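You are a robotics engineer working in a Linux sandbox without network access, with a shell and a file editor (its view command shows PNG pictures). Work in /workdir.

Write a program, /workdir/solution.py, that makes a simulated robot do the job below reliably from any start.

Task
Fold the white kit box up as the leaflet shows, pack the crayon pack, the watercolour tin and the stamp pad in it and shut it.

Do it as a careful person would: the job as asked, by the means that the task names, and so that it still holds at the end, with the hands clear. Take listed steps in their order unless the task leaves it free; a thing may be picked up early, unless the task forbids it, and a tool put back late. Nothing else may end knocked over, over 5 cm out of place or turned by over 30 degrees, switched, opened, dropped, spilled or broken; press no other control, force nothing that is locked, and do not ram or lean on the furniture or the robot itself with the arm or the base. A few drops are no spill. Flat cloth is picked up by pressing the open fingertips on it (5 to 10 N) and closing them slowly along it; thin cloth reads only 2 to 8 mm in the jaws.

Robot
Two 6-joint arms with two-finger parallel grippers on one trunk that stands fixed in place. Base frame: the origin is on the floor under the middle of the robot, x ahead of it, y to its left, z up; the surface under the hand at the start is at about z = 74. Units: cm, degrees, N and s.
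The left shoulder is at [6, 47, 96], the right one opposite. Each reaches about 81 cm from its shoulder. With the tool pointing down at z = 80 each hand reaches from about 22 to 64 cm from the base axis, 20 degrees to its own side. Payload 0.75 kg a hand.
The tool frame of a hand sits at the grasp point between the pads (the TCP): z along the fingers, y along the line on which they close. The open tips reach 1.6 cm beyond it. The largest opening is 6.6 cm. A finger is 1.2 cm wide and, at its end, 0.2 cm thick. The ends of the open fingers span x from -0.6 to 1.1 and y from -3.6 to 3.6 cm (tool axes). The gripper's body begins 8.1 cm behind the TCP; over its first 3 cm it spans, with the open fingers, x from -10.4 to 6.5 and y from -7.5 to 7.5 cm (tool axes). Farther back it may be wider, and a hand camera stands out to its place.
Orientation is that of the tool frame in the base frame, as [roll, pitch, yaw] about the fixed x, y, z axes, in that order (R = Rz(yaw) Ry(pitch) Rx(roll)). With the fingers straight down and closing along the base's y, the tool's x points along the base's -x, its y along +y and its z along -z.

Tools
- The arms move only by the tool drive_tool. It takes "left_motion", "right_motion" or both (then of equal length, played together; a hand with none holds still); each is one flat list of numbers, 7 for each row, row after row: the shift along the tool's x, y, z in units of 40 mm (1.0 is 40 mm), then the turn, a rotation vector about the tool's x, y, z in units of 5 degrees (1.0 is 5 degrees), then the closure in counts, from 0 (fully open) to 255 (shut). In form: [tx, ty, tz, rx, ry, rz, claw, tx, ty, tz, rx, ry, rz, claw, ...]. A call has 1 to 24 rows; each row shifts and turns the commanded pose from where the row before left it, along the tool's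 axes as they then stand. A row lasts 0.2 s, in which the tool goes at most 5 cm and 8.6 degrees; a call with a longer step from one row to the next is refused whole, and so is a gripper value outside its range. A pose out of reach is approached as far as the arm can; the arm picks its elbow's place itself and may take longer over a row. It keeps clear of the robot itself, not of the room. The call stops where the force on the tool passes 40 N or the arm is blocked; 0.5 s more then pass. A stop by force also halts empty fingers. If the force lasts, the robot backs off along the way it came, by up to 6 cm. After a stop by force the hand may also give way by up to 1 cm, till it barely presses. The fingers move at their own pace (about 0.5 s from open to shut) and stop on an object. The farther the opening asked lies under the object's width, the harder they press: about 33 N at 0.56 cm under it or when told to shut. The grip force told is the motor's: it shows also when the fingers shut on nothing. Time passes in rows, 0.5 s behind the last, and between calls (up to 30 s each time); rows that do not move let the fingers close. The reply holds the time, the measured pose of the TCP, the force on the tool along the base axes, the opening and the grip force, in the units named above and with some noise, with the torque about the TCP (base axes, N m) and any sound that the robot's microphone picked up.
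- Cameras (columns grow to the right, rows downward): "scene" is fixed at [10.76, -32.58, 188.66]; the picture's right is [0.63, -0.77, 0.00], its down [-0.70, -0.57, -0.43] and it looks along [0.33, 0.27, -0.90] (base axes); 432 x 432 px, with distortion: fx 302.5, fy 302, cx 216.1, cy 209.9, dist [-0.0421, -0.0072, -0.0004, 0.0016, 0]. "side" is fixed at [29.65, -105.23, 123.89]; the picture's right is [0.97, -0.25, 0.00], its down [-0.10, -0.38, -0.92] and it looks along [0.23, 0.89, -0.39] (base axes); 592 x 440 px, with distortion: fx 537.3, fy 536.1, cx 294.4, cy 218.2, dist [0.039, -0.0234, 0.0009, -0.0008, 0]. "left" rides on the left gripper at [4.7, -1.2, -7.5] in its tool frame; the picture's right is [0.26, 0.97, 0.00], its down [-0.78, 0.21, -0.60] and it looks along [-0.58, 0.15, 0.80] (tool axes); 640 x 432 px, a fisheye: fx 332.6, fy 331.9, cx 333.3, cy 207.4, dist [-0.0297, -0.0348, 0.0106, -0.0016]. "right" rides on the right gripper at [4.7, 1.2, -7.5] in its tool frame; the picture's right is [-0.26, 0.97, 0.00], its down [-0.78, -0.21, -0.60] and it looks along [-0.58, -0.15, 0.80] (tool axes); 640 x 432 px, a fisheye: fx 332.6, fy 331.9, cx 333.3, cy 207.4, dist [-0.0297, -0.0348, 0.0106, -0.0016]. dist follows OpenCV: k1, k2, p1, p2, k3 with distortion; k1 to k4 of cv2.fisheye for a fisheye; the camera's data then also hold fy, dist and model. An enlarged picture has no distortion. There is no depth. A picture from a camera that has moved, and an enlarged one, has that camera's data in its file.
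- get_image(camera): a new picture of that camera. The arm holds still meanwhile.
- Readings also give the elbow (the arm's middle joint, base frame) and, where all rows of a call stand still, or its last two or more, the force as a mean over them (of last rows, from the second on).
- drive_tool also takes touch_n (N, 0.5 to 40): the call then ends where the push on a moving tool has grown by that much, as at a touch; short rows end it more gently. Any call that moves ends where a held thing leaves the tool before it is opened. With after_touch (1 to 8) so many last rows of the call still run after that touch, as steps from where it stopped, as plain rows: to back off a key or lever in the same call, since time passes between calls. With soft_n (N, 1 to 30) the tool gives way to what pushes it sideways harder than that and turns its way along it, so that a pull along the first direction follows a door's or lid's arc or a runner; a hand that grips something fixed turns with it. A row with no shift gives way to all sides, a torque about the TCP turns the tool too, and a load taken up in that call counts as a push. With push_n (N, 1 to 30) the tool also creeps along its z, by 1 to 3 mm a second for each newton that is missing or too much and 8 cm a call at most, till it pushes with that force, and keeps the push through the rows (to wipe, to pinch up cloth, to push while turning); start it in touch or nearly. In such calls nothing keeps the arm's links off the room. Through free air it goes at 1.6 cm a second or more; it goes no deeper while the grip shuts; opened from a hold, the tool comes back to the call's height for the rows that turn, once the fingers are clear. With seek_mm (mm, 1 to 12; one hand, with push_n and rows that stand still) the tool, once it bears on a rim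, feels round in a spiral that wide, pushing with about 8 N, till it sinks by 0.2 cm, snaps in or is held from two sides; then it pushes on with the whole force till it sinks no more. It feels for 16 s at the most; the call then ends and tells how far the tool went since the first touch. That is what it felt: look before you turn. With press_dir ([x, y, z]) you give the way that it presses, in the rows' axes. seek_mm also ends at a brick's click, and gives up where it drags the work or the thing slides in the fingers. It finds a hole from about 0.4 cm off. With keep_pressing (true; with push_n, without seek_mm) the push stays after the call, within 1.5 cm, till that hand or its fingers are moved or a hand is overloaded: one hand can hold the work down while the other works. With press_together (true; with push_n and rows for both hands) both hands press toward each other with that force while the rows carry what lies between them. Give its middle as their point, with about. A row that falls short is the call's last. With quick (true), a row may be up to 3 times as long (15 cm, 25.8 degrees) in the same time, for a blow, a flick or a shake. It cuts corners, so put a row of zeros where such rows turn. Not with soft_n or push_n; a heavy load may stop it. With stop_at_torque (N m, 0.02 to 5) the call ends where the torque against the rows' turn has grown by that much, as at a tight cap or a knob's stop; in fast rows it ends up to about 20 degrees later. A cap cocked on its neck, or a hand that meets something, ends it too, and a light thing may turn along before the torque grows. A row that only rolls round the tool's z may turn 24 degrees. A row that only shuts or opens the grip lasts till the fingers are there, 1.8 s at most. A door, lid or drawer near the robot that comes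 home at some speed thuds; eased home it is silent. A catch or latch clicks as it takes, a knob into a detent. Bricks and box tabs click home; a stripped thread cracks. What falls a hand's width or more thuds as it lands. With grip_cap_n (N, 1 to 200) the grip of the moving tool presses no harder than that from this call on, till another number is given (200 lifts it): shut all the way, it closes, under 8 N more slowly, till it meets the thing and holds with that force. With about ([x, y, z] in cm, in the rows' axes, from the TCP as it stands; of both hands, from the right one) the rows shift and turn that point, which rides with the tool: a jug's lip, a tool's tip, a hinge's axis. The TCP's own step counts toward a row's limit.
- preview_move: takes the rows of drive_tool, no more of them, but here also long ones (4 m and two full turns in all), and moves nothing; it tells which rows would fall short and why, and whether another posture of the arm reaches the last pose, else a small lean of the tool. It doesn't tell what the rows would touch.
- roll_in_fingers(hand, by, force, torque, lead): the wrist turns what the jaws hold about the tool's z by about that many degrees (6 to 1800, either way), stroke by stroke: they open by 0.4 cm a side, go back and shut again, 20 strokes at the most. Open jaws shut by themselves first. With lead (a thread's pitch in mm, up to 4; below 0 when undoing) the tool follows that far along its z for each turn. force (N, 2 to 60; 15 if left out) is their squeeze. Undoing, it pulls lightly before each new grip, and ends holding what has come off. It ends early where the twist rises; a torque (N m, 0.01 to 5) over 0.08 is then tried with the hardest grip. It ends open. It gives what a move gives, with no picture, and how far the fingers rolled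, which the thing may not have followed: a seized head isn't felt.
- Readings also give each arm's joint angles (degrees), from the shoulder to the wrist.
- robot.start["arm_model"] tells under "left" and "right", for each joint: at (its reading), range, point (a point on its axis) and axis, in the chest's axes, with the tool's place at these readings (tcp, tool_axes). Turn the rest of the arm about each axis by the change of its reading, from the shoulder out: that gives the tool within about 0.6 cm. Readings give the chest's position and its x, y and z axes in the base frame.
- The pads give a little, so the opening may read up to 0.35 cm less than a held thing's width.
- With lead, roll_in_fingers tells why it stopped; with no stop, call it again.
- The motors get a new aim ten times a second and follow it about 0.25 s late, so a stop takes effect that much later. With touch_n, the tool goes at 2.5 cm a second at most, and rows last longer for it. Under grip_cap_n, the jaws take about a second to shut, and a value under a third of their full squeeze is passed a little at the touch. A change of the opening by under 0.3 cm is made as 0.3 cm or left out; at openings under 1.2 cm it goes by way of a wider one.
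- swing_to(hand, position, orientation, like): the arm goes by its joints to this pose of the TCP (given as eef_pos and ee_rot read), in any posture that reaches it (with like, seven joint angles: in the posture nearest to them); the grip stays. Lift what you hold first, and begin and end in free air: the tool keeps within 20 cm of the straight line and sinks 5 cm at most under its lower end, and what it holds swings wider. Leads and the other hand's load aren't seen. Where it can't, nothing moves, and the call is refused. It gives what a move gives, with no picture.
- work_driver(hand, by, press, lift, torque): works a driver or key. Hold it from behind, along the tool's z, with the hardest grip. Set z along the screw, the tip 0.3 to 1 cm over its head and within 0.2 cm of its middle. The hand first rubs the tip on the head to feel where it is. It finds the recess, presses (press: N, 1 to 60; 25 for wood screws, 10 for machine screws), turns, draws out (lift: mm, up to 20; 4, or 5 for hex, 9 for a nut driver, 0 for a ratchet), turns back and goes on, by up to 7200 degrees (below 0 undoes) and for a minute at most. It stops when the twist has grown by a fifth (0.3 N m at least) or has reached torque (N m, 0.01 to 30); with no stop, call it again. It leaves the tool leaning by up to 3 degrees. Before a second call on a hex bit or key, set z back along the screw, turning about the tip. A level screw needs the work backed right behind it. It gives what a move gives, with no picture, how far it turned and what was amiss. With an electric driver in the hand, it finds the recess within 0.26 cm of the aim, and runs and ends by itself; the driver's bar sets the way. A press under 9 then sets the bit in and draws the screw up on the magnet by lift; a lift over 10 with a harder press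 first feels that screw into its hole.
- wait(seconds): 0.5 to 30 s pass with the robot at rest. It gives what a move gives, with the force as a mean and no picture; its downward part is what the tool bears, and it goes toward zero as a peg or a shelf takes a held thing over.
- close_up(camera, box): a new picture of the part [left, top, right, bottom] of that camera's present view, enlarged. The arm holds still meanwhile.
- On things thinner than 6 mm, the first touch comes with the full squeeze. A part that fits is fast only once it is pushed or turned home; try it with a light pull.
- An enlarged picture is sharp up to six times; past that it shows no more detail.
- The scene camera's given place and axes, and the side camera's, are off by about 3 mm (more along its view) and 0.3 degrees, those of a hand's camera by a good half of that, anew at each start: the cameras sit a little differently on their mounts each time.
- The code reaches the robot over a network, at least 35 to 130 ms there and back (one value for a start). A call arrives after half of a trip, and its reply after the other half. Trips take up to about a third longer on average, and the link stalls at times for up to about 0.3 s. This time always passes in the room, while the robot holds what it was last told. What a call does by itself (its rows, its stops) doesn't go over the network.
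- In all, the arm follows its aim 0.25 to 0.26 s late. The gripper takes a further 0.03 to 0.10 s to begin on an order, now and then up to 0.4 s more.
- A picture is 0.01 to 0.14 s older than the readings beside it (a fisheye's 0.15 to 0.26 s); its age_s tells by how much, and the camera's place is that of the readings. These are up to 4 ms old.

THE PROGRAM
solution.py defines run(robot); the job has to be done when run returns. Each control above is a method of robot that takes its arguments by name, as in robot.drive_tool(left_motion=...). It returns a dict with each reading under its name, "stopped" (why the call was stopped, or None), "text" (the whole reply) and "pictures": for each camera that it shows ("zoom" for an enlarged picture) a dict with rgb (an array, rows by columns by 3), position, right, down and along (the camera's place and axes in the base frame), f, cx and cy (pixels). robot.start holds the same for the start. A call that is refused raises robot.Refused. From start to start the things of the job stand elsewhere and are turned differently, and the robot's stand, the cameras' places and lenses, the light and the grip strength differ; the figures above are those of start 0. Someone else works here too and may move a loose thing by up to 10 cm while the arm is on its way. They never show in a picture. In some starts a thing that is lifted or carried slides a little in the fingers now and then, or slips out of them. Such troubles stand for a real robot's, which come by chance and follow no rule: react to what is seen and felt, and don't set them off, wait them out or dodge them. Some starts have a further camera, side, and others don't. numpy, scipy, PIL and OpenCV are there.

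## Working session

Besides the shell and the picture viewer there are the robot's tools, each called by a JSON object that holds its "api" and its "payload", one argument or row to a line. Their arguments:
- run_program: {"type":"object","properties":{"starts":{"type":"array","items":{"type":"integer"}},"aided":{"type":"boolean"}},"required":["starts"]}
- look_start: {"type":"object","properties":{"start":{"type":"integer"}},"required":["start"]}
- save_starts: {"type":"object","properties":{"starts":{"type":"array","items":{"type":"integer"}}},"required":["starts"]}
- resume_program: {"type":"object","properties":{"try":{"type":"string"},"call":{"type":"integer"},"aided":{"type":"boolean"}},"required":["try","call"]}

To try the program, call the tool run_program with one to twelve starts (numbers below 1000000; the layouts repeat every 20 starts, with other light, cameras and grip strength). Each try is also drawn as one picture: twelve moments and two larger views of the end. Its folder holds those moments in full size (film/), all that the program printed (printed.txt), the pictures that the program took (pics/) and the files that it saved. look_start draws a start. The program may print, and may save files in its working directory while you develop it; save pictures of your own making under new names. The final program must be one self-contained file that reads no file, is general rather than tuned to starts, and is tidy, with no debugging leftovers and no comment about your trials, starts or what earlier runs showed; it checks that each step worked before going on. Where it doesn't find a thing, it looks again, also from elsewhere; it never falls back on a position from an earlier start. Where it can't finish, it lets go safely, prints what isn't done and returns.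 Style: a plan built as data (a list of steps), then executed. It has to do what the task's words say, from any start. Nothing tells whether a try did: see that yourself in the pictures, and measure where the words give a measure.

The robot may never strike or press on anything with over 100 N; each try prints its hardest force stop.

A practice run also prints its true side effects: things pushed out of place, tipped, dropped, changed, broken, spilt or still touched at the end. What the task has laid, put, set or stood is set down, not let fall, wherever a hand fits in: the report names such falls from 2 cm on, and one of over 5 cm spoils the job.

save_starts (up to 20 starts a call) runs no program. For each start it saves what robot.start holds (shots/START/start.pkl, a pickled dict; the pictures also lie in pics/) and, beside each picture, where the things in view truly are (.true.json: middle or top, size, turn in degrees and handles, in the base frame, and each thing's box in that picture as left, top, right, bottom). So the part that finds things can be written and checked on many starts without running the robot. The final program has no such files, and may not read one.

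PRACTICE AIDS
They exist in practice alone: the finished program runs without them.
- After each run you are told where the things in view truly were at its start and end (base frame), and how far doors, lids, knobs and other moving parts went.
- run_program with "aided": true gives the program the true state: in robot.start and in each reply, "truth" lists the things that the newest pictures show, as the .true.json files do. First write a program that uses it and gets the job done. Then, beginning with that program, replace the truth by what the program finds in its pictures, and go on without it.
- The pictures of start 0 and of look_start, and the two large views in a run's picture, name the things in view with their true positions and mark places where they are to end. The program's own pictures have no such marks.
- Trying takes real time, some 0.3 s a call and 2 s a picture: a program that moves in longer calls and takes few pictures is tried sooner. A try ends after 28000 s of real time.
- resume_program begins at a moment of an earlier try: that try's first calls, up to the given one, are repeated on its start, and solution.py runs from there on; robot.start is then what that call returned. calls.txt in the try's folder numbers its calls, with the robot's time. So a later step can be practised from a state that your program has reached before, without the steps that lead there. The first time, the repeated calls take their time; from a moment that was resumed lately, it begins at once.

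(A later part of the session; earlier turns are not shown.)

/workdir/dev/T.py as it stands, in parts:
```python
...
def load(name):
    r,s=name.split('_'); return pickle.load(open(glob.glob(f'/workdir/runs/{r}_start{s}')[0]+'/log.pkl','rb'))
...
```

View /workdir/tmp/a.png

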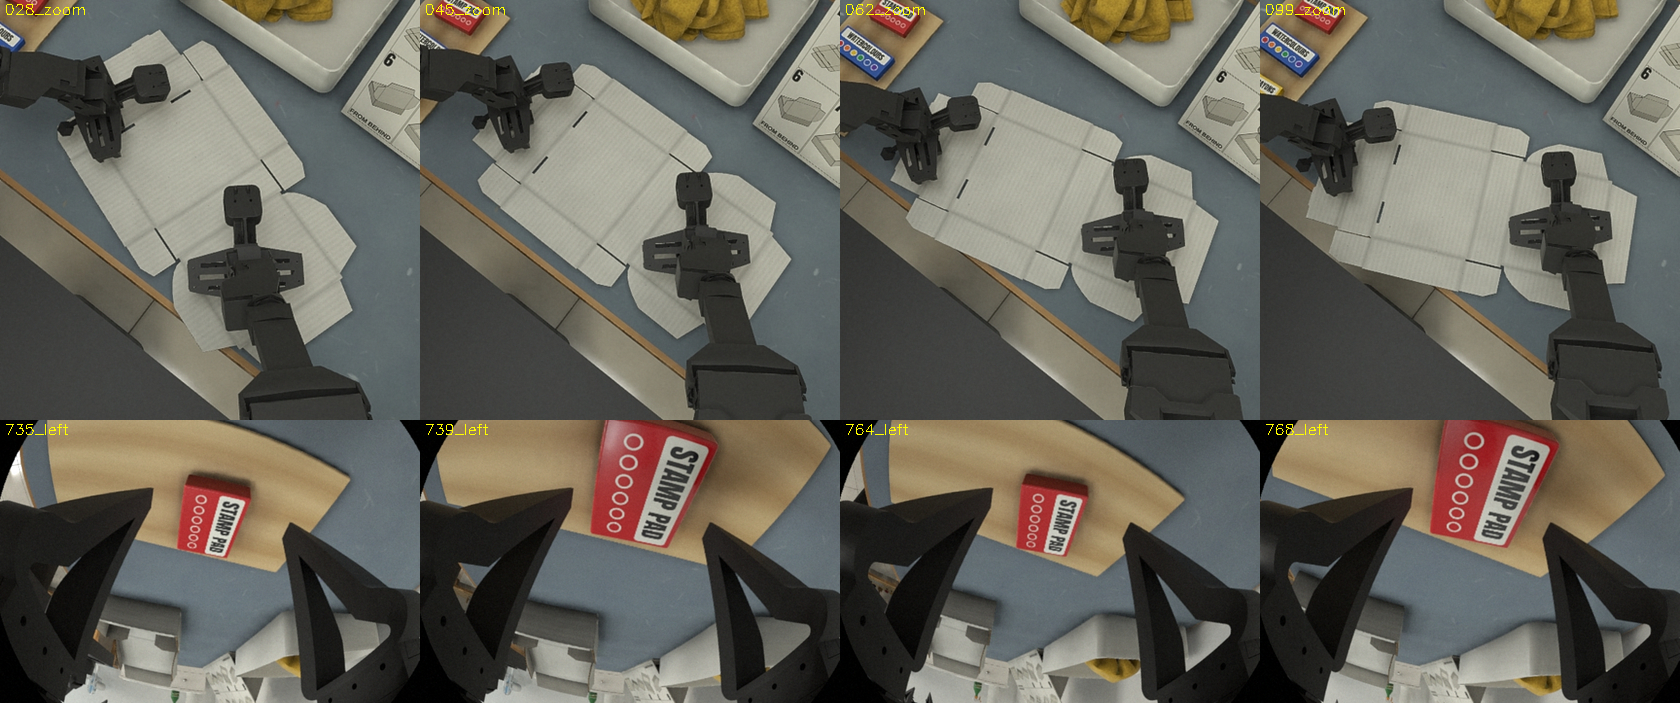

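```bash
cd /workdir; cmp solution.py tmp/solution_104.py && echo same; python3 - <<'E'
import json
for t in json.load(open('/workdir/shots/0/pics/000_scene.true.json'))['things']:
    if 'inside' in t['name'] or t['name']=='stamp pad': print(t)
E
```

```text
same
{'name': 'white kit box inside', 'top': [45.8, -2.6, 74.3], 'size': [16.1, 12.6], 'yaw': -174.0}
{'name': 'stamp pad', 'centre': [50.9, 32.0, 75.5], 'size': [7.8, 5.2, 1.8], 'yaw': -102.0, 'tilt': 0, 'foot_top_z': [74.6, 76.4], 'box': [152, 165, 171, 185]}
```

{"api": "run_program", "payload": {
  "starts": [60,61,62,63,64,65,66,67,68,69],
  "aided": false
}}

```text
start 60: the program ran to its end; ended at 1239 s after 926 calls; force stops 0; side effects: none; picture: runs/105_start60/film.png
truly, at the start (base frame, cm): white kit box middle [45.8, -2.5, 74.1], turned -174.0 degrees; crayon pack middle [33.3, 37.1, 75.4], turned -103.0 degrees; white kit box inside top [45.8, -2.6, 74.3], turned -174.0 degrees; watercolour tin middle [42.1, 34.5, 75.4], turned -108.0 degrees; stamp pad middle [50.9, 32.0, 75.5], turned -102.0 degrees; goods board middle [42.1, 34.5, 74.3], turned -106.0 degrees; white kit box right side middle [33.8, -3.7, 74.1], turned to 0.0 degrees (shut 90.0, open 0.0); white kit box right back ear middle [34.8, -14.4, 74.1], turned to 0.0 degrees (shut 90.0, open 0.0); white kit box right front ear middle [32.7, 7.1, 74.1], turned to -0.0 degrees (shut 90.0, open 0.0); white kit box back wall middle [46.8, -13.2, 74.1], turned to -0.0 degrees (shut 90.0, open 0.0); white kit box front wall middle [44.7, 8.3, 74.1], turned to -0.0 degrees (shut 90.0, open 0.0); white kit box wall top middle [44.4, 11.3, 74.1], turned to -0.0 degrees (shut 90.0, open 0.0); white kit box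 inner wall middle [44.1, 14.2, 74.1], turned to -0.0 degrees (shut 90.0, open 0.0); white kit box right lid wing middle [36.9, -24.9, 74.1], turned to 0.0 degrees (shut 90.0, open 0.0); white kit box left side middle [57.8, -1.3, 74.1], turned to 0.0 degrees (shut 90.0, open 0.0); white kit box lid middle [47.9, -23.5, 74.1], turned to -0.0 degrees (shut 90.0, open 0.0)
truly, at the end (base frame, cm): white kit box middle [39.0, 1.7, 74.1], turned -179.0 degrees; crayon pack middle [35.0, 2.6, 75.1], turned -90.0 degrees; white kit box inside top [39.0, 1.6, 74.3], turned -179.0 degrees; watercolour tin middle [42.5, 2.3, 75.1], turned -89.0 degrees; stamp pad middle [39.2, 2.0, 76.9], turned -86.0 degrees; goods board middle [42.1, 34.6, 74.3], turned -106.0 degrees; white kit box wall top middle [38.9, 9.6, 79.5], turned to 80.1 degrees (shut 90.0, open 0.0); white kit box right front ear middle [32.4, 9.5, 76.8], turned to 89.6 degrees (shut 90.0, open 0.0); white kit box front wall middle [38.9, 9.9, 76.8], turned to 89.6 degrees (shut 90.0, open 0.0); white kit box inner wall middle [38.9, 9.2, 77.0], turned to 99.0 degrees (shut 90.0, open 0.0); white kit box lid flap middle [38.9, 8.7, 76.8], turned to 86.2 degrees (shut 90.0, open 0.0); white kit box left front ear middle [45.4, 9.7, 76.8], turned to 89.6 degrees (shut 90.0, open 0.0); white kit box right side middle [29.6, 1.6, 76.8], turned to 89.8 degrees (shut 90.0, open 0.0); white kit box right lid wing middle [30.5, 1.2, 77.2], turned to 101.4 degrees (shut 90.0, open 0.0); white kit box lid middle [39.0, 1.0, 79.3], turned to 93.7 degrees (shut 90.0, open 0.0); white kit box left lid wing middle [47.6, 1.4, 77.2], turned to 100.1 degrees (shut 90.0, open 0.0)
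truly, parts that move: white kit box right side turns from 90 (shut) to 0 (open) degrees: 0 at the start, 0 to 135.7 on the way, 89.8 at the end; white kit box right back ear turns from 90 (shut) to 0 (open) degrees: 0 at the start, -1.8 to 158.5 on the way, 89.6 at the end; white kit box right front ear turns from 90 (shut) to 0 (open) degrees: -0 at the start, -1.8 to 146.5 on the way, 89.6 at the end; white kit box back wall turns from 90 (shut) to 0 (open) degrees: -0 at the start, -1.4 to 89.3 on the way, 87.8 at the end; white kit box front wall turns from 90 (shut) to 0 (open) degrees: -0 at the start, -1.7 to 90.6 on the way, 89.6 at the end; white kit box wall top turns from 90 (shut) to 0 (open) degrees: -0 at the start, -2.4 to 81.3 on the way, 80.1 at the end; white kit box inner wall turns from 90 (shut) to 0 (open) degrees: -0 at the start, -0 to 130.8 on the way, 99 at the end; white kit box right lid wing turns from 90 (shut) to 0 (open) degrees: 0 at the start, 0 to 172 on the way, 101.4 at the end
shut the lid: the lid jams
shut the lid: the lid jams
The box is folded, packed and shut.

start 61: the program ran to its end; ended at 1079 s after 830 calls; force stops 0; side effects: none; picture: runs/105_start61/film.png
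truly, at the start (base frame, cm): white kit box middle [45.2, -5.1, 74.1], turned 179.0 degrees; crayon pack middle [36.2, 35.5, 75.4], turned -98.0 degrees; white kit box inside top [45.2, -5.3, 74.3], turned 179.0 degrees; watercolour tin middle [45.2, 33.7, 75.4], turned -103.0 degrees; stamp pad middle [54.2, 31.9, 75.5], turned -97.0 degrees; white kit box right side middle [33.2, -4.9, 74.1], turned to 0.0 degrees (shut 90.0, open 0.0); white kit box right back ear middle [33.0, -15.7, 74.1], turned to 0.0 degrees (shut 90.0, open 0.0); white kit box right front ear middle [33.4, 5.8, 74.1], turned to -0.0 degrees (shut 90.0, open 0.0); white kit box back wall middle [45.1, -15.9, 74.1], turned to -0.0 degrees (shut 90.0, open 0.0); white kit box front wall middle [45.4, 5.7, 74.1], turned to -0.0 degrees (shut 90.0, open 0.0); white kit box wall top middle [45.5, 8.7, 74.1], turned to -0.0 degrees (shut 90.0, open 0.0); white kit box right lid wing middle [33.9, -26.4, 74.1], turned to 0.0 degrees (shut 90.0, open 0.0); white kit box inner wall middle [45.5, 11.6, 74.1], turned to -0.0 degrees (shut 90.0, open 0.0); goods board middle [45.2, 33.7, 74.3], turned -101.0 degrees; white kit box lid middle [44.9, -26.2, 74.1], turned to -0.0 degrees (shut 90.0, open 0.0); white kit box left side middle [57.3, -5.3, 74.1], turned to 0.0 degrees (shut 90.0, open 0.0)
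truly, at the end (base frame, cm): white kit box middle [38.2, 1.7, 74.1], turned -179.0 degrees; crayon pack middle [34.9, 2.0, 75.1], turned -89.0 degrees; white kit box inside top [38.2, 1.6, 74.3], turned -179.0 degrees; watercolour tin middle [41.5, 1.8, 75.1], turned -89.0 degrees; stamp pad middle [38.2, 1.7, 76.9], turned -91.0 degrees; white kit box wall top middle [38.0, 9.6, 79.5], turned to 78.8 degrees (shut 90.0, open 0.0); goods board middle [45.2, 33.7, 74.3], turned -101.0 degrees; white kit box right front ear middle [31.5, 9.5, 76.8], turned to 89.6 degrees (shut 90.0, open 0.0); white kit box front wall middle [38.0, 9.9, 76.8], turned to 89.6 degrees (shut 90.0, open 0.0); white kit box inner wall middle [38.0, 9.2, 77.0], turned to 100.2 degrees (shut 90.0, open 0.0); white kit box lid flap middle [38.0, 8.8, 76.6], turned to 85.4 degrees (shut 90.0, open 0.0); white kit box left front ear middle [44.5, 9.7, 76.8], turned to 89.6 degrees (shut 90.0, open 0.0); white kit box right side middle [28.8, 1.5, 76.8], turned to 89.7 degrees (shut 90.0, open 0.0); white kit box lid middle [38.2, 1.1, 79.1], turned to 94.4 degrees (shut 90.0, open 0.0); white kit box right lid wing middle [29.7, 1.1, 77.1], turned to 101.3 degrees (shut 90.0, open 0.0); white kit box left lid wing middle [46.8, 1.5, 77.1], turned to 101.3 degrees (shut 90.0, open 0.0)
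truly, parts that move: white kit box right side turns from 90 (shut) to 0 (open) degrees: 0 at the start, -0.7 to 138.1 on the way, 89.7 at the end; white kit box right back ear turns from 90 (shut) to 0 (open) degrees: 0 at the start, -5.2 to 157.6 on the way, 89.5 at the end; white kit box right front ear turns from 90 (shut) to 0 (open) degrees: -0 at the start, -9.2 to 147.8 on the way, 89.6 at the end; white kit box back wall turns from 90 (shut) to 0 (open) degrees: -0 at the start, -1.5 to 89.7 on the way, 88 at the end; white kit box front wall turns from 90 (shut) to 0 (open) degrees: -0 at the start, -1.3 to 90.6 on the way, 89.6 at the end; white kit box wall top turns from 90 (shut) to 0 (open) degrees: -0 at the start, -2.2 to 80.7 on the way, 78.8 at the end; white kit box right lid wing turns from 90 (shut) to 0 (open) degrees: 0 at the start, 0 to 172 on the way, 101.3 at the end; white kit box inner wall turns from 90 (shut) to 0 (open) degrees: -0 at the start, -0 to 132 on the way, 100.2 at the end
pack the stamp pad: the hand does not hold the stamp pad
The box is folded, packed and shut.

start 62: the program ran to its end; ended at 1049 s after 815 calls; force stops 0; side effects: none; picture: runs/105_start62/film.png
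truly, at the start (base frame, cm): white kit box middle [41.7, -4.0, 74.1], turned 160.0 degrees; crayon pack middle [35.1, 32.0, 75.4], turned -77.0 degrees; white kit box inside top [41.7, -4.2, 74.3], turned 160.0 degrees; watercolour tin middle [44.1, 33.6, 75.4], turned -82.0 degrees; stamp pad middle [53.2, 35.3, 75.5], turned -76.0 degrees; white kit box right side middle [30.4, 0.1, 74.1], turned to 0.0 degrees (shut 90.0, open 0.0); white kit box right back ear middle [26.8, -10.1, 74.1], turned to 0.0 degrees (shut 90.0, open 0.0); white kit box back wall middle [38.1, -14.2, 74.1], turned to -0.0 degrees (shut 90.0, open 0.0); white kit box right front ear middle [34.0, 10.2, 74.1], turned to -0.0 degrees (shut 90.0, open 0.0); white kit box right lid wing middle [24.1, -20.5, 74.1], turned to 0.0 degrees (shut 90.0, open 0.0); white kit box front wall middle [45.4, 6.2, 74.1], turned to -0.0 degrees (shut 90.0, open 0.0); goods board middle [44.1, 33.6, 74.3], turned -80.0 degrees; white kit box lid middle [34.6, -23.9, 74.1], turned to -0.0 degrees (shut 90.0, open 0.0); white kit box wall top middle [46.4, 9.0, 74.1], turned to -0.0 degrees (shut 90.0, open 0.0); white kit box inner wall middle [47.4, 11.8, 74.1], turned to -0.0 degrees (shut 90.0, open 0.0); white kit box left side middle [53.1, -8.1, 74.1], turned to 0.0 degrees (shut 90.0, open 0.0)
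truly, at the end (base frame, cm): white kit box middle [38.9, 2.6, 74.1], turned -178.0 degrees; crayon pack middle [35.5, 2.5, 75.1], turned -88.0 degrees; white kit box inside top [38.9, 2.4, 74.3], turned -178.0 degrees; watercolour tin middle [42.5, 2.7, 75.1], turned -87.0 degrees; stamp pad middle [38.7, 2.6, 76.9], turned -88.0 degrees; white kit box wall top middle [38.6, 10.4, 79.5], turned to 79.0 degrees (shut 90.0, open 0.0); goods board middle [44.1, 33.7, 74.3], turned -80.0 degrees; white kit box right front ear middle [32.1, 10.2, 76.8], turned to 89.6 degrees (shut 90.0, open 0.0); white kit box front wall middle [38.6, 10.8, 76.8], turned to 89.6 degrees (shut 90.0, open 0.0); white kit box inner wall middle [38.6, 10.0, 77.0], turned to 100.1 degrees (shut 90.0, open 0.0); white kit box lid flap middle [38.6, 9.6, 76.6], turned to 85.4 degrees (shut 90.0, open 0.0); white kit box left front ear middle [45.0, 10.6, 76.8], turned to 89.6 degrees (shut 90.0, open 0.0); white kit box lid middle [38.9, 1.9, 79.1], turned to 94.4 degrees (shut 90.0, open 0.0); white kit box right side middle [29.5, 2.2, 76.8], turned to 90.4 degrees (shut 90.0, open 0.0); white kit box right lid wing middle [30.3, 1.8, 77.1], turned to 101.5 degrees (shut 90.0, open 0.0); white kit box left lid wing middle [47.4, 2.4, 77.1], turned to 101.2 degrees (shut 90.0, open 0.0)
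truly, parts that move: white kit box right side turns from 90 (shut) to 0 (open) degrees: 0 at the start, 0 to 136 on the way, 90.4 at the end; white kit box right back ear turns from 90 (shut) to 0 (open) degrees: 0 at the start, -2.1 to 157.8 on the way, 89.5 at the end; white kit box back wall turns from 90 (shut) to 0 (open) degrees: -0 at the start, -1.5 to 90.5 on the way, 87.8 at the end; white kit box right front ear turns from 90 (shut) to 0 (open) degrees: -0 at the start, -2.1 to 147.2 on the way, 89.6 at the end; white kit box right lid wing turns from 90 (shut) to 0 (open) degrees: 0 at the start, 0 to 172 on the way, 101.5 at the end; white kit box front wall turns from 90 (shut) to 0 (open) degrees: -0 at the start, -0.5 to 90.5 on the way, 89.6 at the end; white kit box lid turns from 90 (shut) to 0 (open) degrees: -0 at the start, -3.1 to 94.4 on the way, 94.4 at the end; white kit box wall top turns from 90 (shut) to 0 (open) degrees: -0 at the start, -2.5 to 80.9 on the way, 79 at the end
crease the inner wall as a handle: the blank does not follow the fingers
The box is folded, packed and shut.

start 63: the program ran to its end; ended at 964 s after 750 calls; force stops 0; side effects: none; picture: runs/105_start63/film.png
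truly, at the start (base frame, cm): white kit box middle [42.9, -4.2, 74.1], turned -157.0 degrees; crayon pack middle [36.9, 34.0, 75.4], turned -85.0 degrees; white kit box inside top [43.0, -4.3, 74.3], turned -157.0 degrees; watercolour tin middle [46.1, 34.2, 75.4], turned -90.0 degrees; stamp pad middle [55.3, 34.5, 75.5], turned -84.0 degrees; white kit box right front ear middle [27.7, 1.0, 74.1], turned to -0.0 degrees (shut 90.0, open 0.0); white kit box right side middle [31.8, -8.9, 74.1], turned to 0.0 degrees (shut 90.0, open 0.0); white kit box front wall middle [38.7, 5.8, 74.1], turned to -0.0 degrees (shut 90.0, open 0.0); white kit box wall top middle [37.6, 8.5, 74.1], turned to -0.0 degrees (shut 90.0, open 0.0); white kit box inner wall middle [36.4, 11.2, 74.1], turned to -0.0 degrees (shut 90.0, open 0.0); white kit box right back ear middle [36.0, -18.8, 74.1], turned to 0.0 degrees (shut 90.0, open 0.0); white kit box back wall middle [47.1, -14.2, 74.1], turned to -0.0 degrees (shut 90.0, open 0.0); goods board middle [46.1, 34.2, 74.3], turned -88.0 degrees; white kit box left front ear middle [49.9, 10.4, 74.1], turned to -0.0 degrees (shut 90.0, open 0.0); white kit box left side middle [54.1, 0.5, 74.1], turned to 0.0 degrees (shut 90.0, open 0.0); white kit box right lid wing middle [41.1, -28.2, 74.1], turned to 0.0 degrees (shut 90.0, open 0.0)
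truly, at the end (base frame, cm): white kit box middle [38.6, 3.2, 74.1], turned -177.0 degrees; crayon pack middle [35.0, 3.4, 75.1], turned -87.0 degrees; white kit box inside top [38.6, 3.0, 74.3], turned -177.0 degrees; watercolour tin middle [41.6, 3.4, 75.1], turned -86.0 degrees; stamp pad middle [38.5, 3.3, 76.9], turned -85.0 degrees; white kit box wall top middle [38.2, 11.0, 79.5], turned to 79.7 degrees (shut 90.0, open 0.0); white kit box right front ear middle [31.8, 10.7, 76.8], turned to 89.6 degrees (shut 90.0, open 0.0); goods board middle [46.1, 34.2, 74.3], turned -88.0 degrees; white kit box front wall middle [38.2, 11.3, 76.8], turned to 89.6 degrees (shut 90.0, open 0.0); white kit box inner wall middle [38.3, 10.6, 77.0], turned to 99.4 degrees (shut 90.0, open 0.0); white kit box lid flap middle [38.3, 10.2, 76.6], turned to 85.2 degrees (shut 90.0, open 0.0); white kit box left front ear middle [44.7, 11.3, 76.8], turned to 89.6 degrees (shut 90.0, open 0.0); white kit box lid middle [38.7, 2.5, 79.1], turned to 94.6 degrees (shut 90.0, open 0.0); white kit box right side middle [29.2, 2.7, 76.8], turned to 90.0 degrees (shut 90.0, open 0.0); white kit box right lid wing middle [30.1, 2.3, 77.1], turned to 101.2 degrees (shut 90.0, open 0.0); white kit box left lid wing middle [47.2, 3.1, 77.1], turned to 101.2 degrees (shut 90.0, open 0.0)
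truly, parts that move: white kit box right front ear turns from 90 (shut) to 0 (open) degrees: -0 at the start, -2.8 to 146.6 on the way, 89.6 at the end; white kit box right side turns from 90 (shut) to 0 (open) degrees: 0 at the start, 0 to 136.6 on the way, 90 at the end; white kit box front wall turns from 90 (shut) to 0 (open) degrees: -0 at the start, -1.5 to 90.6 on the way, 89.6 at the end; white kit box wall top turns from 90 (shut) to 0 (open) degrees: -0 at the start, -2.4 to 81.5 on the way, 79.7 at the end; white kit box inner wall turns from 90 (shut) to 0 (open) degrees: -0 at the start, -0 to 133.4 on the way, 99.4 at the end; white kit box right back ear turns from 90 (shut) to 0 (open) degrees: 0 at the start, -2.9 to 158.1 on the way, 89.5 at the end; white kit box back wall turns from 90 (shut) to 0 (open) degrees: -0 at the start, -1.1 to 89 on the way, 87.8 at the end; white kit box left front ear turns from 90 (shut) to 0 (open) degrees: -0 at the start, -3.1 to 147.4 on the way, 89.6 at the end
The box is folded, packed and shut.

start 64: the program ran to its end; ended at 1146 s after 820 calls; force stops 0; side effects: none; picture: runs/105_start64/film.png
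truly, at the start (base frame, cm): white kit box middle [39.1, -1.5, 74.1], turned -159.0 degrees; crayon pack middle [36.7, 34.2, 75.4], turned -100.0 degrees; white kit box inside top [39.1, -1.6, 74.3], turned -159.0 degrees; watercolour tin middle [45.7, 32.1, 75.4], turned -105.0 degrees; stamp pad middle [54.6, 29.9, 75.5], turned -99.0 degrees; white kit box right side middle [27.8, -5.8, 74.1], turned to 0.0 degrees (shut 90.0, open 0.0); white kit box right front ear middle [24.0, 4.3, 74.1], turned to -0.0 degrees (shut 90.0, open 0.0); white kit box front wall middle [35.2, 8.6, 74.1], turned to -0.0 degrees (shut 90.0, open 0.0); goods board middle [45.7, 32.1, 74.3], turned -103.0 degrees; white kit box wall top middle [34.2, 11.4, 74.1], turned to -0.0 degrees (shut 90.0, open 0.0); white kit box inner wall middle [33.1, 14.2, 74.1], turned to -0.0 degrees (shut 90.0, open 0.0); white kit box right back ear middle [31.6, -15.8, 74.1], turned to 0.0 degrees (shut 90.0, open 0.0); white kit box back wall middle [42.9, -11.6, 74.1], turned to -0.0 degrees (shut 90.0, open 0.0); white kit box left side middle [50.3, 2.8, 74.1], turned to 0.0 degrees (shut 90.0, open 0.0); white kit box left front ear middle [46.5, 12.9, 74.1], turned to -0.0 degrees (shut 90.0, open 0.0); white kit box left back ear middle [54.2, -7.2, 74.1], turned to 0.0 degrees (shut 90.0, open 0.0)
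truly, at the end (base frame, cm): white kit box middle [38.7, 2.5, 74.1], turned -179.0 degrees; crayon pack middle [35.4, 3.0, 75.1], turned -91.0 degrees; white kit box inside top [38.7, 2.3, 74.3], turned -179.0 degrees; watercolour tin middle [42.6, 2.8, 75.1], turned -91.0 degrees; stamp pad middle [39.0, 2.8, 76.9], turned -88.0 degrees; white kit box wall top middle [38.6, 10.4, 79.5], turned to 79.8 degrees (shut 90.0, open 0.0); goods board middle [45.6, 32.1, 74.3], turned -103.0 degrees; white kit box right front ear middle [32.1, 10.2, 76.8], turned to 89.6 degrees (shut 90.0, open 0.0); white kit box front wall middle [38.6, 10.7, 76.8], turned to 89.6 degrees (shut 90.0, open 0.0); white kit box inner wall middle [38.6, 10.0, 77.0], turned to 99.3 degrees (shut 90.0, open 0.0); white kit box lid flap middle [38.6, 9.5, 76.7], turned to 85.6 degrees (shut 90.0, open 0.0); white kit box left front ear middle [45.1, 10.5, 76.8], turned to 89.6 degrees (shut 90.0, open 0.0); white kit box right side middle [29.3, 2.4, 76.8], turned to 89.7 degrees (shut 90.0, open 0.0); white kit box lid middle [38.7, 1.8, 79.2], turned to 94.3 degrees (shut 90.0, open 0.0); white kit box right lid wing middle [30.2, 1.9, 77.2], turned to 101.3 degrees (shut 90.0, open 0.0); white kit box left lid wing middle [47.3, 2.2, 77.1], turned to 100.7 degrees (shut 90.0, open 0.0)
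truly, parts that move: white kit box right side turns from 90 (shut) to 0 (open) degrees: 0 at the start, 0 to 136.5 on the way, 89.7 at the end; white kit box right front ear turns from 90 (shut) to 0 (open) degrees: -0 at the start, -2.8 to 146.8 on the way, 89.6 at the end; white kit box front wall turns from 90 (shut) to 0 (open) degrees: -0 at the start, -0.6 to 90.6 on the way, 89.6 at the end; white kit box wall top turns from 90 (shut) to 0 (open) degrees: -0 at the start, -2.4 to 81 on the way, 79.8 at the end; white kit box inner wall turns from 90 (shut) to 0 (open) degrees: -0 at the start, -0 to 127.2 on the way, 99.3 at the end; white kit box right back ear turns from 90 (shut) to 0 (open) degrees: 0 at the start, -2.9 to 158.3 on the way, 89.7 at the end; white kit box back wall turns from 90 (shut) to 0 (open) degrees: -0 at the start, -1.2 to 89.6 on the way, 87.8 at the end; white kit box left side turns from 90 (shut) to 0 (open) degrees: 0 at the start, -1.6 to 135.3 on the way, 89.6 at the end
shut the lid: the lid jams
The box is folded, packed and shut.

start 65: the program ran to its end; ended at 978 s after 761 calls; force stops 0; side effects: none; picture: runs/105_start65/film.png
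truly, at the start (base frame, cm): white kit box middle [38.8, -3.5, 74.1], turned 158.0 degrees; crayon pack middle [39.0, 30.7, 75.4], turned -83.0 degrees; white kit box inside top [38.7, -3.7, 74.3], turned 158.0 degrees; watercolour tin middle [48.1, 31.4, 75.4], turned -88.0 degrees; stamp pad middle [57.3, 32.0, 75.5], turned -82.0 degrees; white kit box right side middle [27.6, 1.0, 74.1], turned to -0.0 degrees (shut 90.0, open 0.0); white kit box right back ear middle [23.6, -9.0, 74.1], turned to 0.0 degrees (shut 90.0, open 0.0); white kit box back wall middle [34.7, -13.6, 74.1], turned to -0.0 degrees (shut 90.0, open 0.0); white kit box right front ear middle [31.6, 11.0, 74.1], turned to -0.0 degrees (shut 90.0, open 0.0); white kit box front wall middle [42.8, 6.5, 74.1], turned to -0.0 degrees (shut 90.0, open 0.0); white kit box right lid wing middle [20.5, -19.3, 74.1], turned to 0.0 degrees (shut 90.0, open 0.0); white kit box wall top middle [43.9, 9.3, 74.1], turned to -0.0 degrees (shut 90.0, open 0.0); white kit box lid middle [30.9, -23.1, 74.1], turned to -0.0 degrees (shut 90.0, open 0.0); white kit box left side middle [49.9, -8.0, 74.1], turned to -0.0 degrees (shut 90.0, open 0.0); white kit box inner wall middle [45.0, 12.0, 74.1], turned to -0.0 degrees (shut 90.0, open 0.0); goods board middle [48.1, 31.4, 74.3], turned -86.0 degrees
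truly, at the end (base frame, cm): white kit box middle [39.0, 2.3, 74.1], turned -178.0 degrees; crayon pack middle [35.4, 2.6, 75.1], turned -87.0 degrees; white kit box inside top [39.0, 2.2, 74.3], turned -178.0 degrees; watercolour tin middle [42.2, 2.4, 75.1], turned -88.0 degrees; stamp pad middle [38.6, 2.5, 76.9], turned -86.0 degrees; white kit box wall top middle [38.7, 10.2, 79.5], turned to 80.6 degrees (shut 90.0, open 0.0); white kit box right front ear middle [32.2, 10.0, 76.8], turned to 89.6 degrees (shut 90.0, open 0.0); white kit box front wall middle [38.7, 10.5, 76.8], turned to 89.5 degrees (shut 90.0, open 0.0); goods board middle [48.1, 31.4, 74.3], turned -86.0 degrees; white kit box inner wall middle [38.7, 9.8, 77.0], turned to 98.5 degrees (shut 90.0, open 0.0); white kit box lid flap middle [38.7, 9.4, 76.6], turned to 85.1 degrees (shut 90.0, open 0.0); white kit box left front ear middle [45.2, 10.4, 76.8], turned to 89.6 degrees (shut 90.0, open 0.0); white kit box lid middle [39.0, 1.6, 79.1], turned to 94.7 degrees (shut 90.0, open 0.0); white kit box right side middle [29.6, 2.0, 76.8], turned to 89.7 degrees (shut 90.0, open 0.0); white kit box right lid wing middle [30.4, 1.6, 77.1], turned to 101.0 degrees (shut 90.0, open 0.0); white kit box left lid wing middle [47.5, 2.2, 77.1], turned to 100.8 degrees (shut 90.0, open 0.0)
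truly, parts that move: white kit box right side turns from 90 (shut) to 0 (open) degrees: -0 at the start, -0 to 135.6 on the way, 89.7 at the end; white kit box right back ear turns from 90 (shut) to 0 (open) degrees: 0 at the start, -1.6 to 157.8 on the way, 89.5 at the end; white kit box back wall turns from 90 (shut) to 0 (open) degrees: -0 at the start, -1.3 to 88.2 on the way, 87.8 at the end; white kit box right front ear turns from 90 (shut) to 0 (open) degrees: -0 at the start, -2 to 147.6 on the way, 89.6 at the end; white kit box front wall turns from 90 (shut) to 0 (open) degrees: -0 at the start, -1 to 90.5 on the way, 89.5 at the end; white kit box right lid wing turns from 90 (shut) to 0 (open) degrees: 0 at the start, 0 to 172 on the way, 101 at the end; white kit box wall top turns from 90 (shut) to 0 (open) degrees: -0 at the start, -2.4 to 82.1 on the way, 80.6 at the end; white kit box lid turns from 90 (shut) to 0 (open) degrees: -0 at the start, -3 to 94.7 on the way, 94.7 at the end
The box is folded, packed and shut.

start 66: the program ran to its end; ended at 985 s after 731 calls; force stops 0; side effects: none; picture: runs/105_start66/film.png
truly, at the start (base frame, cm): white kit box middle [40.8, -1.6, 74.1], turned 168.0 degrees; crayon pack middle [32.2, 35.3, 75.4], turned -93.0 degrees; white kit box inside top [40.7, -1.7, 74.3], turned 168.0 degrees; watercolour tin middle [41.4, 34.2, 75.4], turned -98.0 degrees; stamp pad middle [50.5, 33.2, 75.5], turned -92.0 degrees; white kit box right side middle [29.0, 1.0, 74.1], turned to 0.0 degrees (shut 90.0, open 0.0); goods board middle [41.4, 34.2, 74.3], turned -96.0 degrees; white kit box right back ear middle [26.7, -9.5, 74.1], turned to 0.0 degrees (shut 90.0, open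 0.0); white kit box right front ear middle [31.3, 11.5, 74.1], turned to -0.0 degrees (shut 90.0, open 0.0); white kit box back wall middle [38.4, -12.1, 74.1], turned to -0.0 degrees (shut 90.0, open 0.0); white kit box front wall middle [43.1, 9.0, 74.1], turned to -0.0 degrees (shut 90.0, open 0.0); white kit box wall top middle [43.7, 11.9, 74.1], turned to -0.0 degrees (shut 90.0, open 0.0); white kit box right lid wing middle [25.4, -20.2, 74.1], turned to 0.0 degrees (shut 90.0, open 0.0); white kit box inner wall middle [44.3, 14.8, 74.1], turned to -0.0 degrees (shut 90.0, open 0.0); white kit box lid middle [36.2, -22.2, 74.1], turned to -0.0 degrees (shut 90.0, open 0.0); white kit box left side middle [52.5, -4.2, 74.1], turned to 0.0 degrees (shut 90.0, open 0.0)
truly, at the end (base frame, cm): white kit box middle [38.4, 2.5, 74.1], turned -178.0 degrees; crayon pack middle [35.1, 2.6, 75.1], turned -87.0 degrees; white kit box inside top [38.5, 2.3, 74.3], turned -178.0 degrees; watercolour tin middle [41.6, 2.6, 75.1], turned -87.0 degrees; stamp pad middle [38.5, 2.4, 76.9], turned -86.0 degrees; goods board middle [41.4, 34.2, 74.3], turned -96.0 degrees; white kit box wall top middle [38.1, 10.3, 79.5], turned to 78.9 degrees (shut 90.0, open 0.0); white kit box right front ear middle [31.7, 10.0, 76.8], turned to 89.6 degrees (shut 90.0, open 0.0); white kit box front wall middle [38.1, 10.6, 76.8], turned to 89.6 degrees (shut 90.0, open 0.0); white kit box inner wall middle [38.2, 9.9, 77.0], turned to 100.2 degrees (shut 90.0, open 0.0); white kit box lid flap middle [38.2, 9.5, 76.7], turned to 85.5 degrees (shut 90.0, open 0.0); white kit box left front ear middle [44.6, 10.5, 76.8], turned to 89.6 degrees (shut 90.0, open 0.0); white kit box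 lid middle [38.5, 1.8, 79.2], turned to 94.3 degrees (shut 90.0, open 0.0); white kit box right side middle [29.1, 2.1, 76.8], turned to 90.0 degrees (shut 90.0, open 0.0); white kit box right lid wing middle [29.9, 1.7, 77.1], turned to 101.5 degrees (shut 90.0, open 0.0); white kit box left lid wing middle [47.0, 2.3, 77.1], turned to 101.2 degrees (shut 90.0, open 0.0)
truly, parts that move: white kit box right side turns from 90 (shut) to 0 (open) degrees: 0 at the start, 0 to 136.8 on the way, 90 at the end; white kit box right back ear turns from 90 (shut) to 0 (open) degrees: 0 at the start, -3.2 to 156.3 on the way, 89.5 at the end; white kit box right front ear turns from 90 (shut) to 0 (open) degrees: -0 at the start, -3.1 to 146.7 on the way, 89.6 at the end; white kit box back wall turns from 90 (shut) to 0 (open) degrees: -0 at the start, -1.2 to 90.5 on the way, 87.8 at the end; white kit box front wall turns from 90 (shut) to 0 (open) degrees: -0 at the start, -2.2 to 90.6 on the way, 89.6 at the end; white kit box wall top turns from 90 (shut) to 0 (open) degrees: -0 at the start, -2.2 to 80.8 on the way, 78.9 at the end; white kit box right lid wing turns from 90 (shut) to 0 (open) degrees: 0 at the start, 0 to 172 on the way, 101.5 at the end; white kit box inner wall turns from 90 (shut) to 0 (open) degrees: -0 at the start, -0 to 132.2 on the way, 100.2 at the end
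The box is folded, packed and shut.

start 67: the program ran to its end; ended at 991 s after 734 calls; force stops 0; side effects: none; picture: runs/105_start67/film.png
truly, at the start (base frame, cm): white kit box middle [43.8, -3.2, 74.1], turned 164.0 degrees; crayon pack middle [42.0, 30.7, 75.4], turned -87.0 degrees; white kit box inside top [43.7, -3.4, 74.3], turned 164.0 degrees; watercolour tin middle [51.2, 30.8, 75.4], turned -92.0 degrees; stamp pad middle [60.4, 30.8, 75.5], turned -86.0 degrees; white kit box right back ear middle [29.2, -10.2, 74.1], turned to 0.0 degrees (shut 90.0, open 0.0); white kit box right side middle [32.2, 0.1, 74.1], turned to 0.0 degrees (shut 90.0, open 0.0); white kit box back wall middle [40.8, -13.6, 74.1], turned to -0.0 degrees (shut 90.0, open 0.0); goods board middle [51.2, 30.8, 74.3], turned -90.0 degrees; white kit box right lid wing middle [27.3, -20.8, 74.1], turned to 0.0 degrees (shut 90.0, open 0.0); white kit box lid middle [37.9, -23.5, 74.1], turned to -0.0 degrees (shut 90.0, open 0.0); white kit box right front ear middle [35.1, 10.5, 74.1], turned to -0.0 degrees (shut 90.0, open 0.0); white kit box front wall middle [46.7, 7.2, 74.1], turned to -0.0 degrees (shut 90.0, open 0.0); white kit box left back ear middle [52.4, -16.9, 74.1], turned to 0.0 degrees (shut 90.0, open 0.0); white kit box left side middle [55.4, -6.5, 74.1], turned to 0.0 degrees (shut 90.0, open 0.0); white kit box wall top middle [47.6, 10.1, 74.1], turned to -0.0 degrees (shut 90.0, open 0.0)
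truly, at the end (base frame, cm): white kit box middle [39.3, 2.6, 74.1], turned -178.0 degrees; crayon pack middle [35.6, 2.9, 75.1], turned -87.0 degrees; white kit box inside top [39.3, 2.5, 74.3], turned -178.0 degrees; watercolour tin middle [42.7, 2.8, 75.1], turned -87.0 degrees; stamp pad middle [39.3, 2.5, 76.9], turned -88.0 degrees; white kit box wall top middle [39.0, 10.5, 79.5], turned to 78.7 degrees (shut 90.0, open 0.0); white kit box right front ear middle [32.6, 10.3, 76.8], turned to 89.6 degrees (shut 90.0, open 0.0); white kit box front wall middle [39.0, 10.8, 76.8], turned to 89.6 degrees (shut 90.0, open 0.0); white kit box inner wall middle [39.1, 10.1, 77.0], turned to 100.4 degrees (shut 90.0, open 0.0); white kit box lid flap middle [39.1, 9.7, 76.7], turned to 85.8 degrees (shut 90.0, open 0.0); goods board middle [51.2, 30.7, 74.3], turned -90.0 degrees; white kit box left front ear middle [45.5, 10.7, 76.8], turned to 89.6 degrees (shut 90.0, open 0.0); white kit box right side middle [29.9, 2.3, 76.8], turned to 89.8 degrees (shut 90.0, open 0.0); white kit box right lid wing middle [30.7, 2.0, 77.2], turned to 100.8 degrees (shut 90.0, open 0.0); white kit box lid middle [39.3, 2.0, 79.2], turned to 94.1 degrees (shut 90.0, open 0.0); white kit box left lid wing middle [47.8, 2.5, 77.2], turned to 101.3 degrees (shut 90.0, open 0.0)
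truly, parts that move: white kit box right back ear turns from 90 (shut) to 0 (open) degrees: 0 at the start, -3.3 to 157.9 on the way, 92.2 at the end; white kit box right side turns from 90 (shut) to 0 (open) degrees: 0 at the start, 0 to 136.8 on the way, 89.8 at the end; white kit box back wall turns from 90 (shut) to 0 (open) degrees: -0 at the start, -1.3 to 90.6 on the way, 88 at the end; white kit box right lid wing turns from 90 (shut) to 0 (open) degrees: 0 at the start, 0 to 172 on the way, 100.8 at the end; white kit box lid turns from 90 (shut) to 0 (open) degrees: -0 at the start, -3 to 94.1 on the way, 94.1 at the end; white kit box right front ear turns from 90 (shut) to 0 (open) degrees: -0 at the start, -3.2 to 147.5 on the way, 89.6 at the end; white kit box front wall turns from 90 (shut) to 0 (open) degrees: -0 at the start, -1.6 to 90.6 on the way, 89.6 at the end; white kit box left back ear turns from 90 (shut) to 0 (open) degrees: 0 at the start, -2.5 to 158.3 on the way, 92.4 at the end
The box is folded, packed and shut.

start 68: the program ran to its end; ended at 1043 s after 767 calls; force stops 0; side effects: none; picture: runs/105_start68/film.png
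truly, at the start (base frame, cm): white kit box middle [39.3, -1.2, 74.1], turned -168.0 degrees; crayon pack middle [38.9, 32.7, 75.4], turned -89.0 degrees; white kit box inside top [39.3, -1.4, 74.3], turned -168.0 degrees; watercolour tin middle [48.1, 32.4, 75.4], turned -94.0 degrees; stamp pad middle [57.3, 32.1, 75.5], turned -88.0 degrees; goods board middle [48.1, 32.4, 74.3], turned -92.0 degrees; white kit box right side middle [27.5, -3.7, 74.1], turned to 0.0 degrees (shut 90.0, open 0.0); white kit box right front ear middle [25.3, 6.9, 74.1], turned to -0.0 degrees (shut 90.0, open 0.0); white kit box front wall middle [37.1, 9.4, 74.1], turned to -0.0 degrees (shut 90.0, open 0.0); white kit box inner wall middle [35.8, 15.2, 74.1], turned to -0.0 degrees (shut 90.0, open 0.0); white kit box right back ear middle [29.7, -14.2, 74.1], turned to 0.0 degrees (shut 90.0, open 0.0); white kit box wall top middle [36.5, 12.3, 74.1], turned to -0.0 degrees (shut 90.0, open 0.0); white kit box back wall middle [41.5, -11.8, 74.1], turned to -0.0 degrees (shut 90.0, open 0.0); white kit box left side middle [51.1, 1.3, 74.1], turned to 0.0 degrees (shut 90.0, open 0.0); white kit box left front ear middle [48.9, 11.8, 74.1], turned to -0.0 degrees (shut 90.0, open 0.0); white kit box right lid wing middle [32.9, -24.5, 74.1], turned to 0.0 degrees (shut 90.0, open 0.0)
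truly, at the end (base frame, cm): white kit box middle [38.7, 2.2, 74.1], turned -177.0 degrees; crayon pack middle [35.5, 2.3, 75.1], turned -88.0 degrees; white kit box inside top [38.7, 2.0, 74.3], turned -177.0 degrees; watercolour tin middle [42.0, 2.6, 75.1], turned -88.0 degrees; stamp pad middle [38.5, 2.4, 76.9], turned -88.0 degrees; white kit box wall top middle [38.4, 10.1, 79.5], turned to 79.3 degrees (shut 90.0, open 0.0); white kit box right front ear middle [31.9, 9.8, 76.8], turned to 89.6 degrees (shut 90.0, open 0.0); white kit box front wall middle [38.3, 10.4, 76.8], turned to 89.6 degrees (shut 90.0, open 0.0); white kit box inner wall middle [38.4, 9.7, 77.0], turned to 99.8 degrees (shut 90.0, open 0.0); goods board middle [48.1, 32.4, 74.3], turned -92.0 degrees; white kit box lid flap middle [38.4, 9.2, 76.6], turned to 85.2 degrees (shut 90.0, open 0.0); white kit box left front ear middle [44.8, 10.3, 76.8], turned to 89.6 degrees (shut 90.0, open 0.0); white kit box lid middle [38.7, 1.5, 79.1], turned to 94.6 degrees (shut 90.0, open 0.0); white kit box right side middle [29.3, 1.8, 76.8], turned to 90.2 degrees (shut 90.0, open 0.0); white kit box right lid wing middle [30.2, 1.4, 77.1], turned to 101.1 degrees (shut 90.0, open 0.0); white kit box left lid wing middle [47.3, 2.1, 77.1], turned to 101.3 degrees (shut 90.0, open 0.0)
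truly, parts that move: white kit box right side turns from 90 (shut) to 0 (open) degrees: 0 at the start, 0 to 136.6 on the way, 90.2 at the end; white kit box right front ear turns from 90 (shut) to 0 (open) degrees: -0 at the start, -2.9 to 146.7 on the way, 89.6 at the end; white kit box front wall turns from 90 (shut) to 0 (open) degrees: -0 at the start, -0.1 to 90.6 on the way, 89.6 at the end; white kit box inner wall turns from 90 (shut) to 0 (open) degrees: -0 at the start, -0 to 133.6 on the way, 99.8 at the end; white kit box right back ear turns from 90 (shut) to 0 (open) degrees: 0 at the start, -3 to 157.1 on the way, 89.5 at the end; white kit box wall top turns from 90 (shut) to 0 (open) degrees: -0 at the start, -2.5 to 81.3 on the way, 79.3 at the end; white kit box back wall turns from 90 (shut) to 0 (open) degrees: -0 at the start, -1.4 to 88.6 on the way, 87.8 at the end; white kit box left side turns from 90 (shut) to 0 (open) degrees: 0 at the start, 0 to 135.2 on the way, 90.3 at the end
The box is folded, packed and shut.

start 69: the program ran to its end; ended at 1039 s after 854 calls; force stops 0; side effects: none; picture: runs/105_start69/film.png
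truly, at the start (base frame, cm): white kit box middle [44.3, -3.9, 74.1], turned 152.0 degrees; crayon pack middle [41.2, 30.6, 75.4], turned -85.0 degrees; white kit box inside top [44.2, -4.0, 74.3], turned 152.0 degrees; watercolour tin middle [50.4, 31.0, 75.4], turned -90.0 degrees; stamp pad middle [59.6, 31.4, 75.5], turned -84.0 degrees; white kit box right back ear middle [28.6, -7.6, 74.1], turned to 0.0 degrees (shut 90.0, open 0.0); white kit box right side middle [33.7, 1.9, 74.1], turned to 0.0 degrees (shut 90.0, open 0.0); white kit box right lid wing middle [24.4, -17.5, 74.1], turned to 0.0 degrees (shut 90.0, open 0.0); white kit box back wall middle [39.1, -13.4, 74.1], turned to -0.0 degrees (shut 90.0, open 0.0); goods board middle [50.4, 31.0, 74.3], turned -88.0 degrees; white kit box lid middle [34.2, -22.5, 74.1], turned to 0.0 degrees (shut 90.0, open 0.0); white kit box right front ear middle [38.8, 11.3, 74.1], turned to -0.0 degrees (shut 90.0, open 0.0); white kit box front wall middle [49.4, 5.7, 74.1], turned to -0.0 degrees (shut 90.0, open 0.0); white kit box left back ear middle [49.7, -19.1, 74.1], turned to 0.0 degrees (shut 90.0, open 0.0); white kit box lid flap middle [29.5, -31.1, 74.1], turned to 0.0 degrees (shut 90.0, open 0.0); white kit box inner wall middle [52.2, 10.9, 74.1], turned to -0.0 degrees (shut 90.0, open 0.0)
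truly, at the end (base frame, cm): white kit box middle [38.8, 2.5, 74.1], turned -177.0 degrees; crayon pack middle [35.3, 2.9, 75.1], turned -86.0 degrees; white kit box inside top [38.8, 2.3, 74.3], turned -177.0 degrees; watercolour tin middle [42.0, 3.0, 75.1], turned -87.0 degrees; stamp pad middle [38.3, 2.5, 76.9], turned -87.0 degrees; white kit box wall top middle [38.4, 10.3, 79.5], turned to 78.6 degrees (shut 90.0, open 0.0); white kit box right front ear middle [31.9, 10.0, 76.8], turned to 89.6 degrees (shut 90.0, open 0.0); white kit box front wall middle [38.4, 10.7, 76.8], turned to 89.6 degrees (shut 90.0, open 0.0); white kit box inner wall middle [38.4, 10.0, 77.0], turned to 100.4 degrees (shut 90.0, open 0.0); white kit box lid flap middle [38.5, 9.5, 76.6], turned to 85.2 degrees (shut 90.0, open 0.0); goods board middle [50.4, 31.0, 74.3], turned -88.0 degrees; white kit box left front ear middle [44.9, 10.6, 76.8], turned to 89.6 degrees (shut 90.0, open 0.0); white kit box lid middle [38.8, 1.8, 79.1], turned to 94.6 degrees (shut 90.0, open 0.0); white kit box right side middle [29.4, 2.0, 76.8], turned to 89.7 degrees (shut 90.0, open 0.0); white kit box right lid wing middle [30.2, 1.6, 77.1], turned to 100.5 degrees (shut 90.0, open 0.0); white kit box left lid wing middle [47.4, 2.5, 77.1], turned to 101.3 degrees (shut 90.0, open 0.0)
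truly, parts that move: white kit box right back ear turns from 90 (shut) to 0 (open) degrees: 0 at the start, -4.2 to 157.5 on the way, 89.7 at the end; white kit box right side turns from 90 (shut) to 0 (open) degrees: 0 at the start, 0 to 137.5 on the way, 89.7 at the end; white kit box right lid wing turns from 90 (shut) to 0 (open) degrees: 0 at the start, 0 to 172 on the way, 100.5 at the end; white kit box back wall turns from 90 (shut) to 0 (open) degrees: -0 at the start, -1.7 to 90.6 on the way, 87.9 at the end; white kit box lid turns from 90 (shut) to 0 (open) degrees: 0 at the start, -3 to 94.6 on the way, 94.6 at the end; white kit box right front ear turns from 90 (shut) to 0 (open) degrees: -0 at the start, -4.1 to 147.5 on the way, 89.6 at the end; white kit box front wall turns from 90 (shut) to 0 (open) degrees: -0 at the start, -1.8 to 90.6 on the way, 89.6 at the end; white kit box left back ear turns from 90 (shut) to 0 (open) degrees: 0 at the start, -3.1 to 158.8 on the way, 90 at the end
crease the inner wall as a handle: the blank does not follow the fingers
The box is folded, packed and shut.
```

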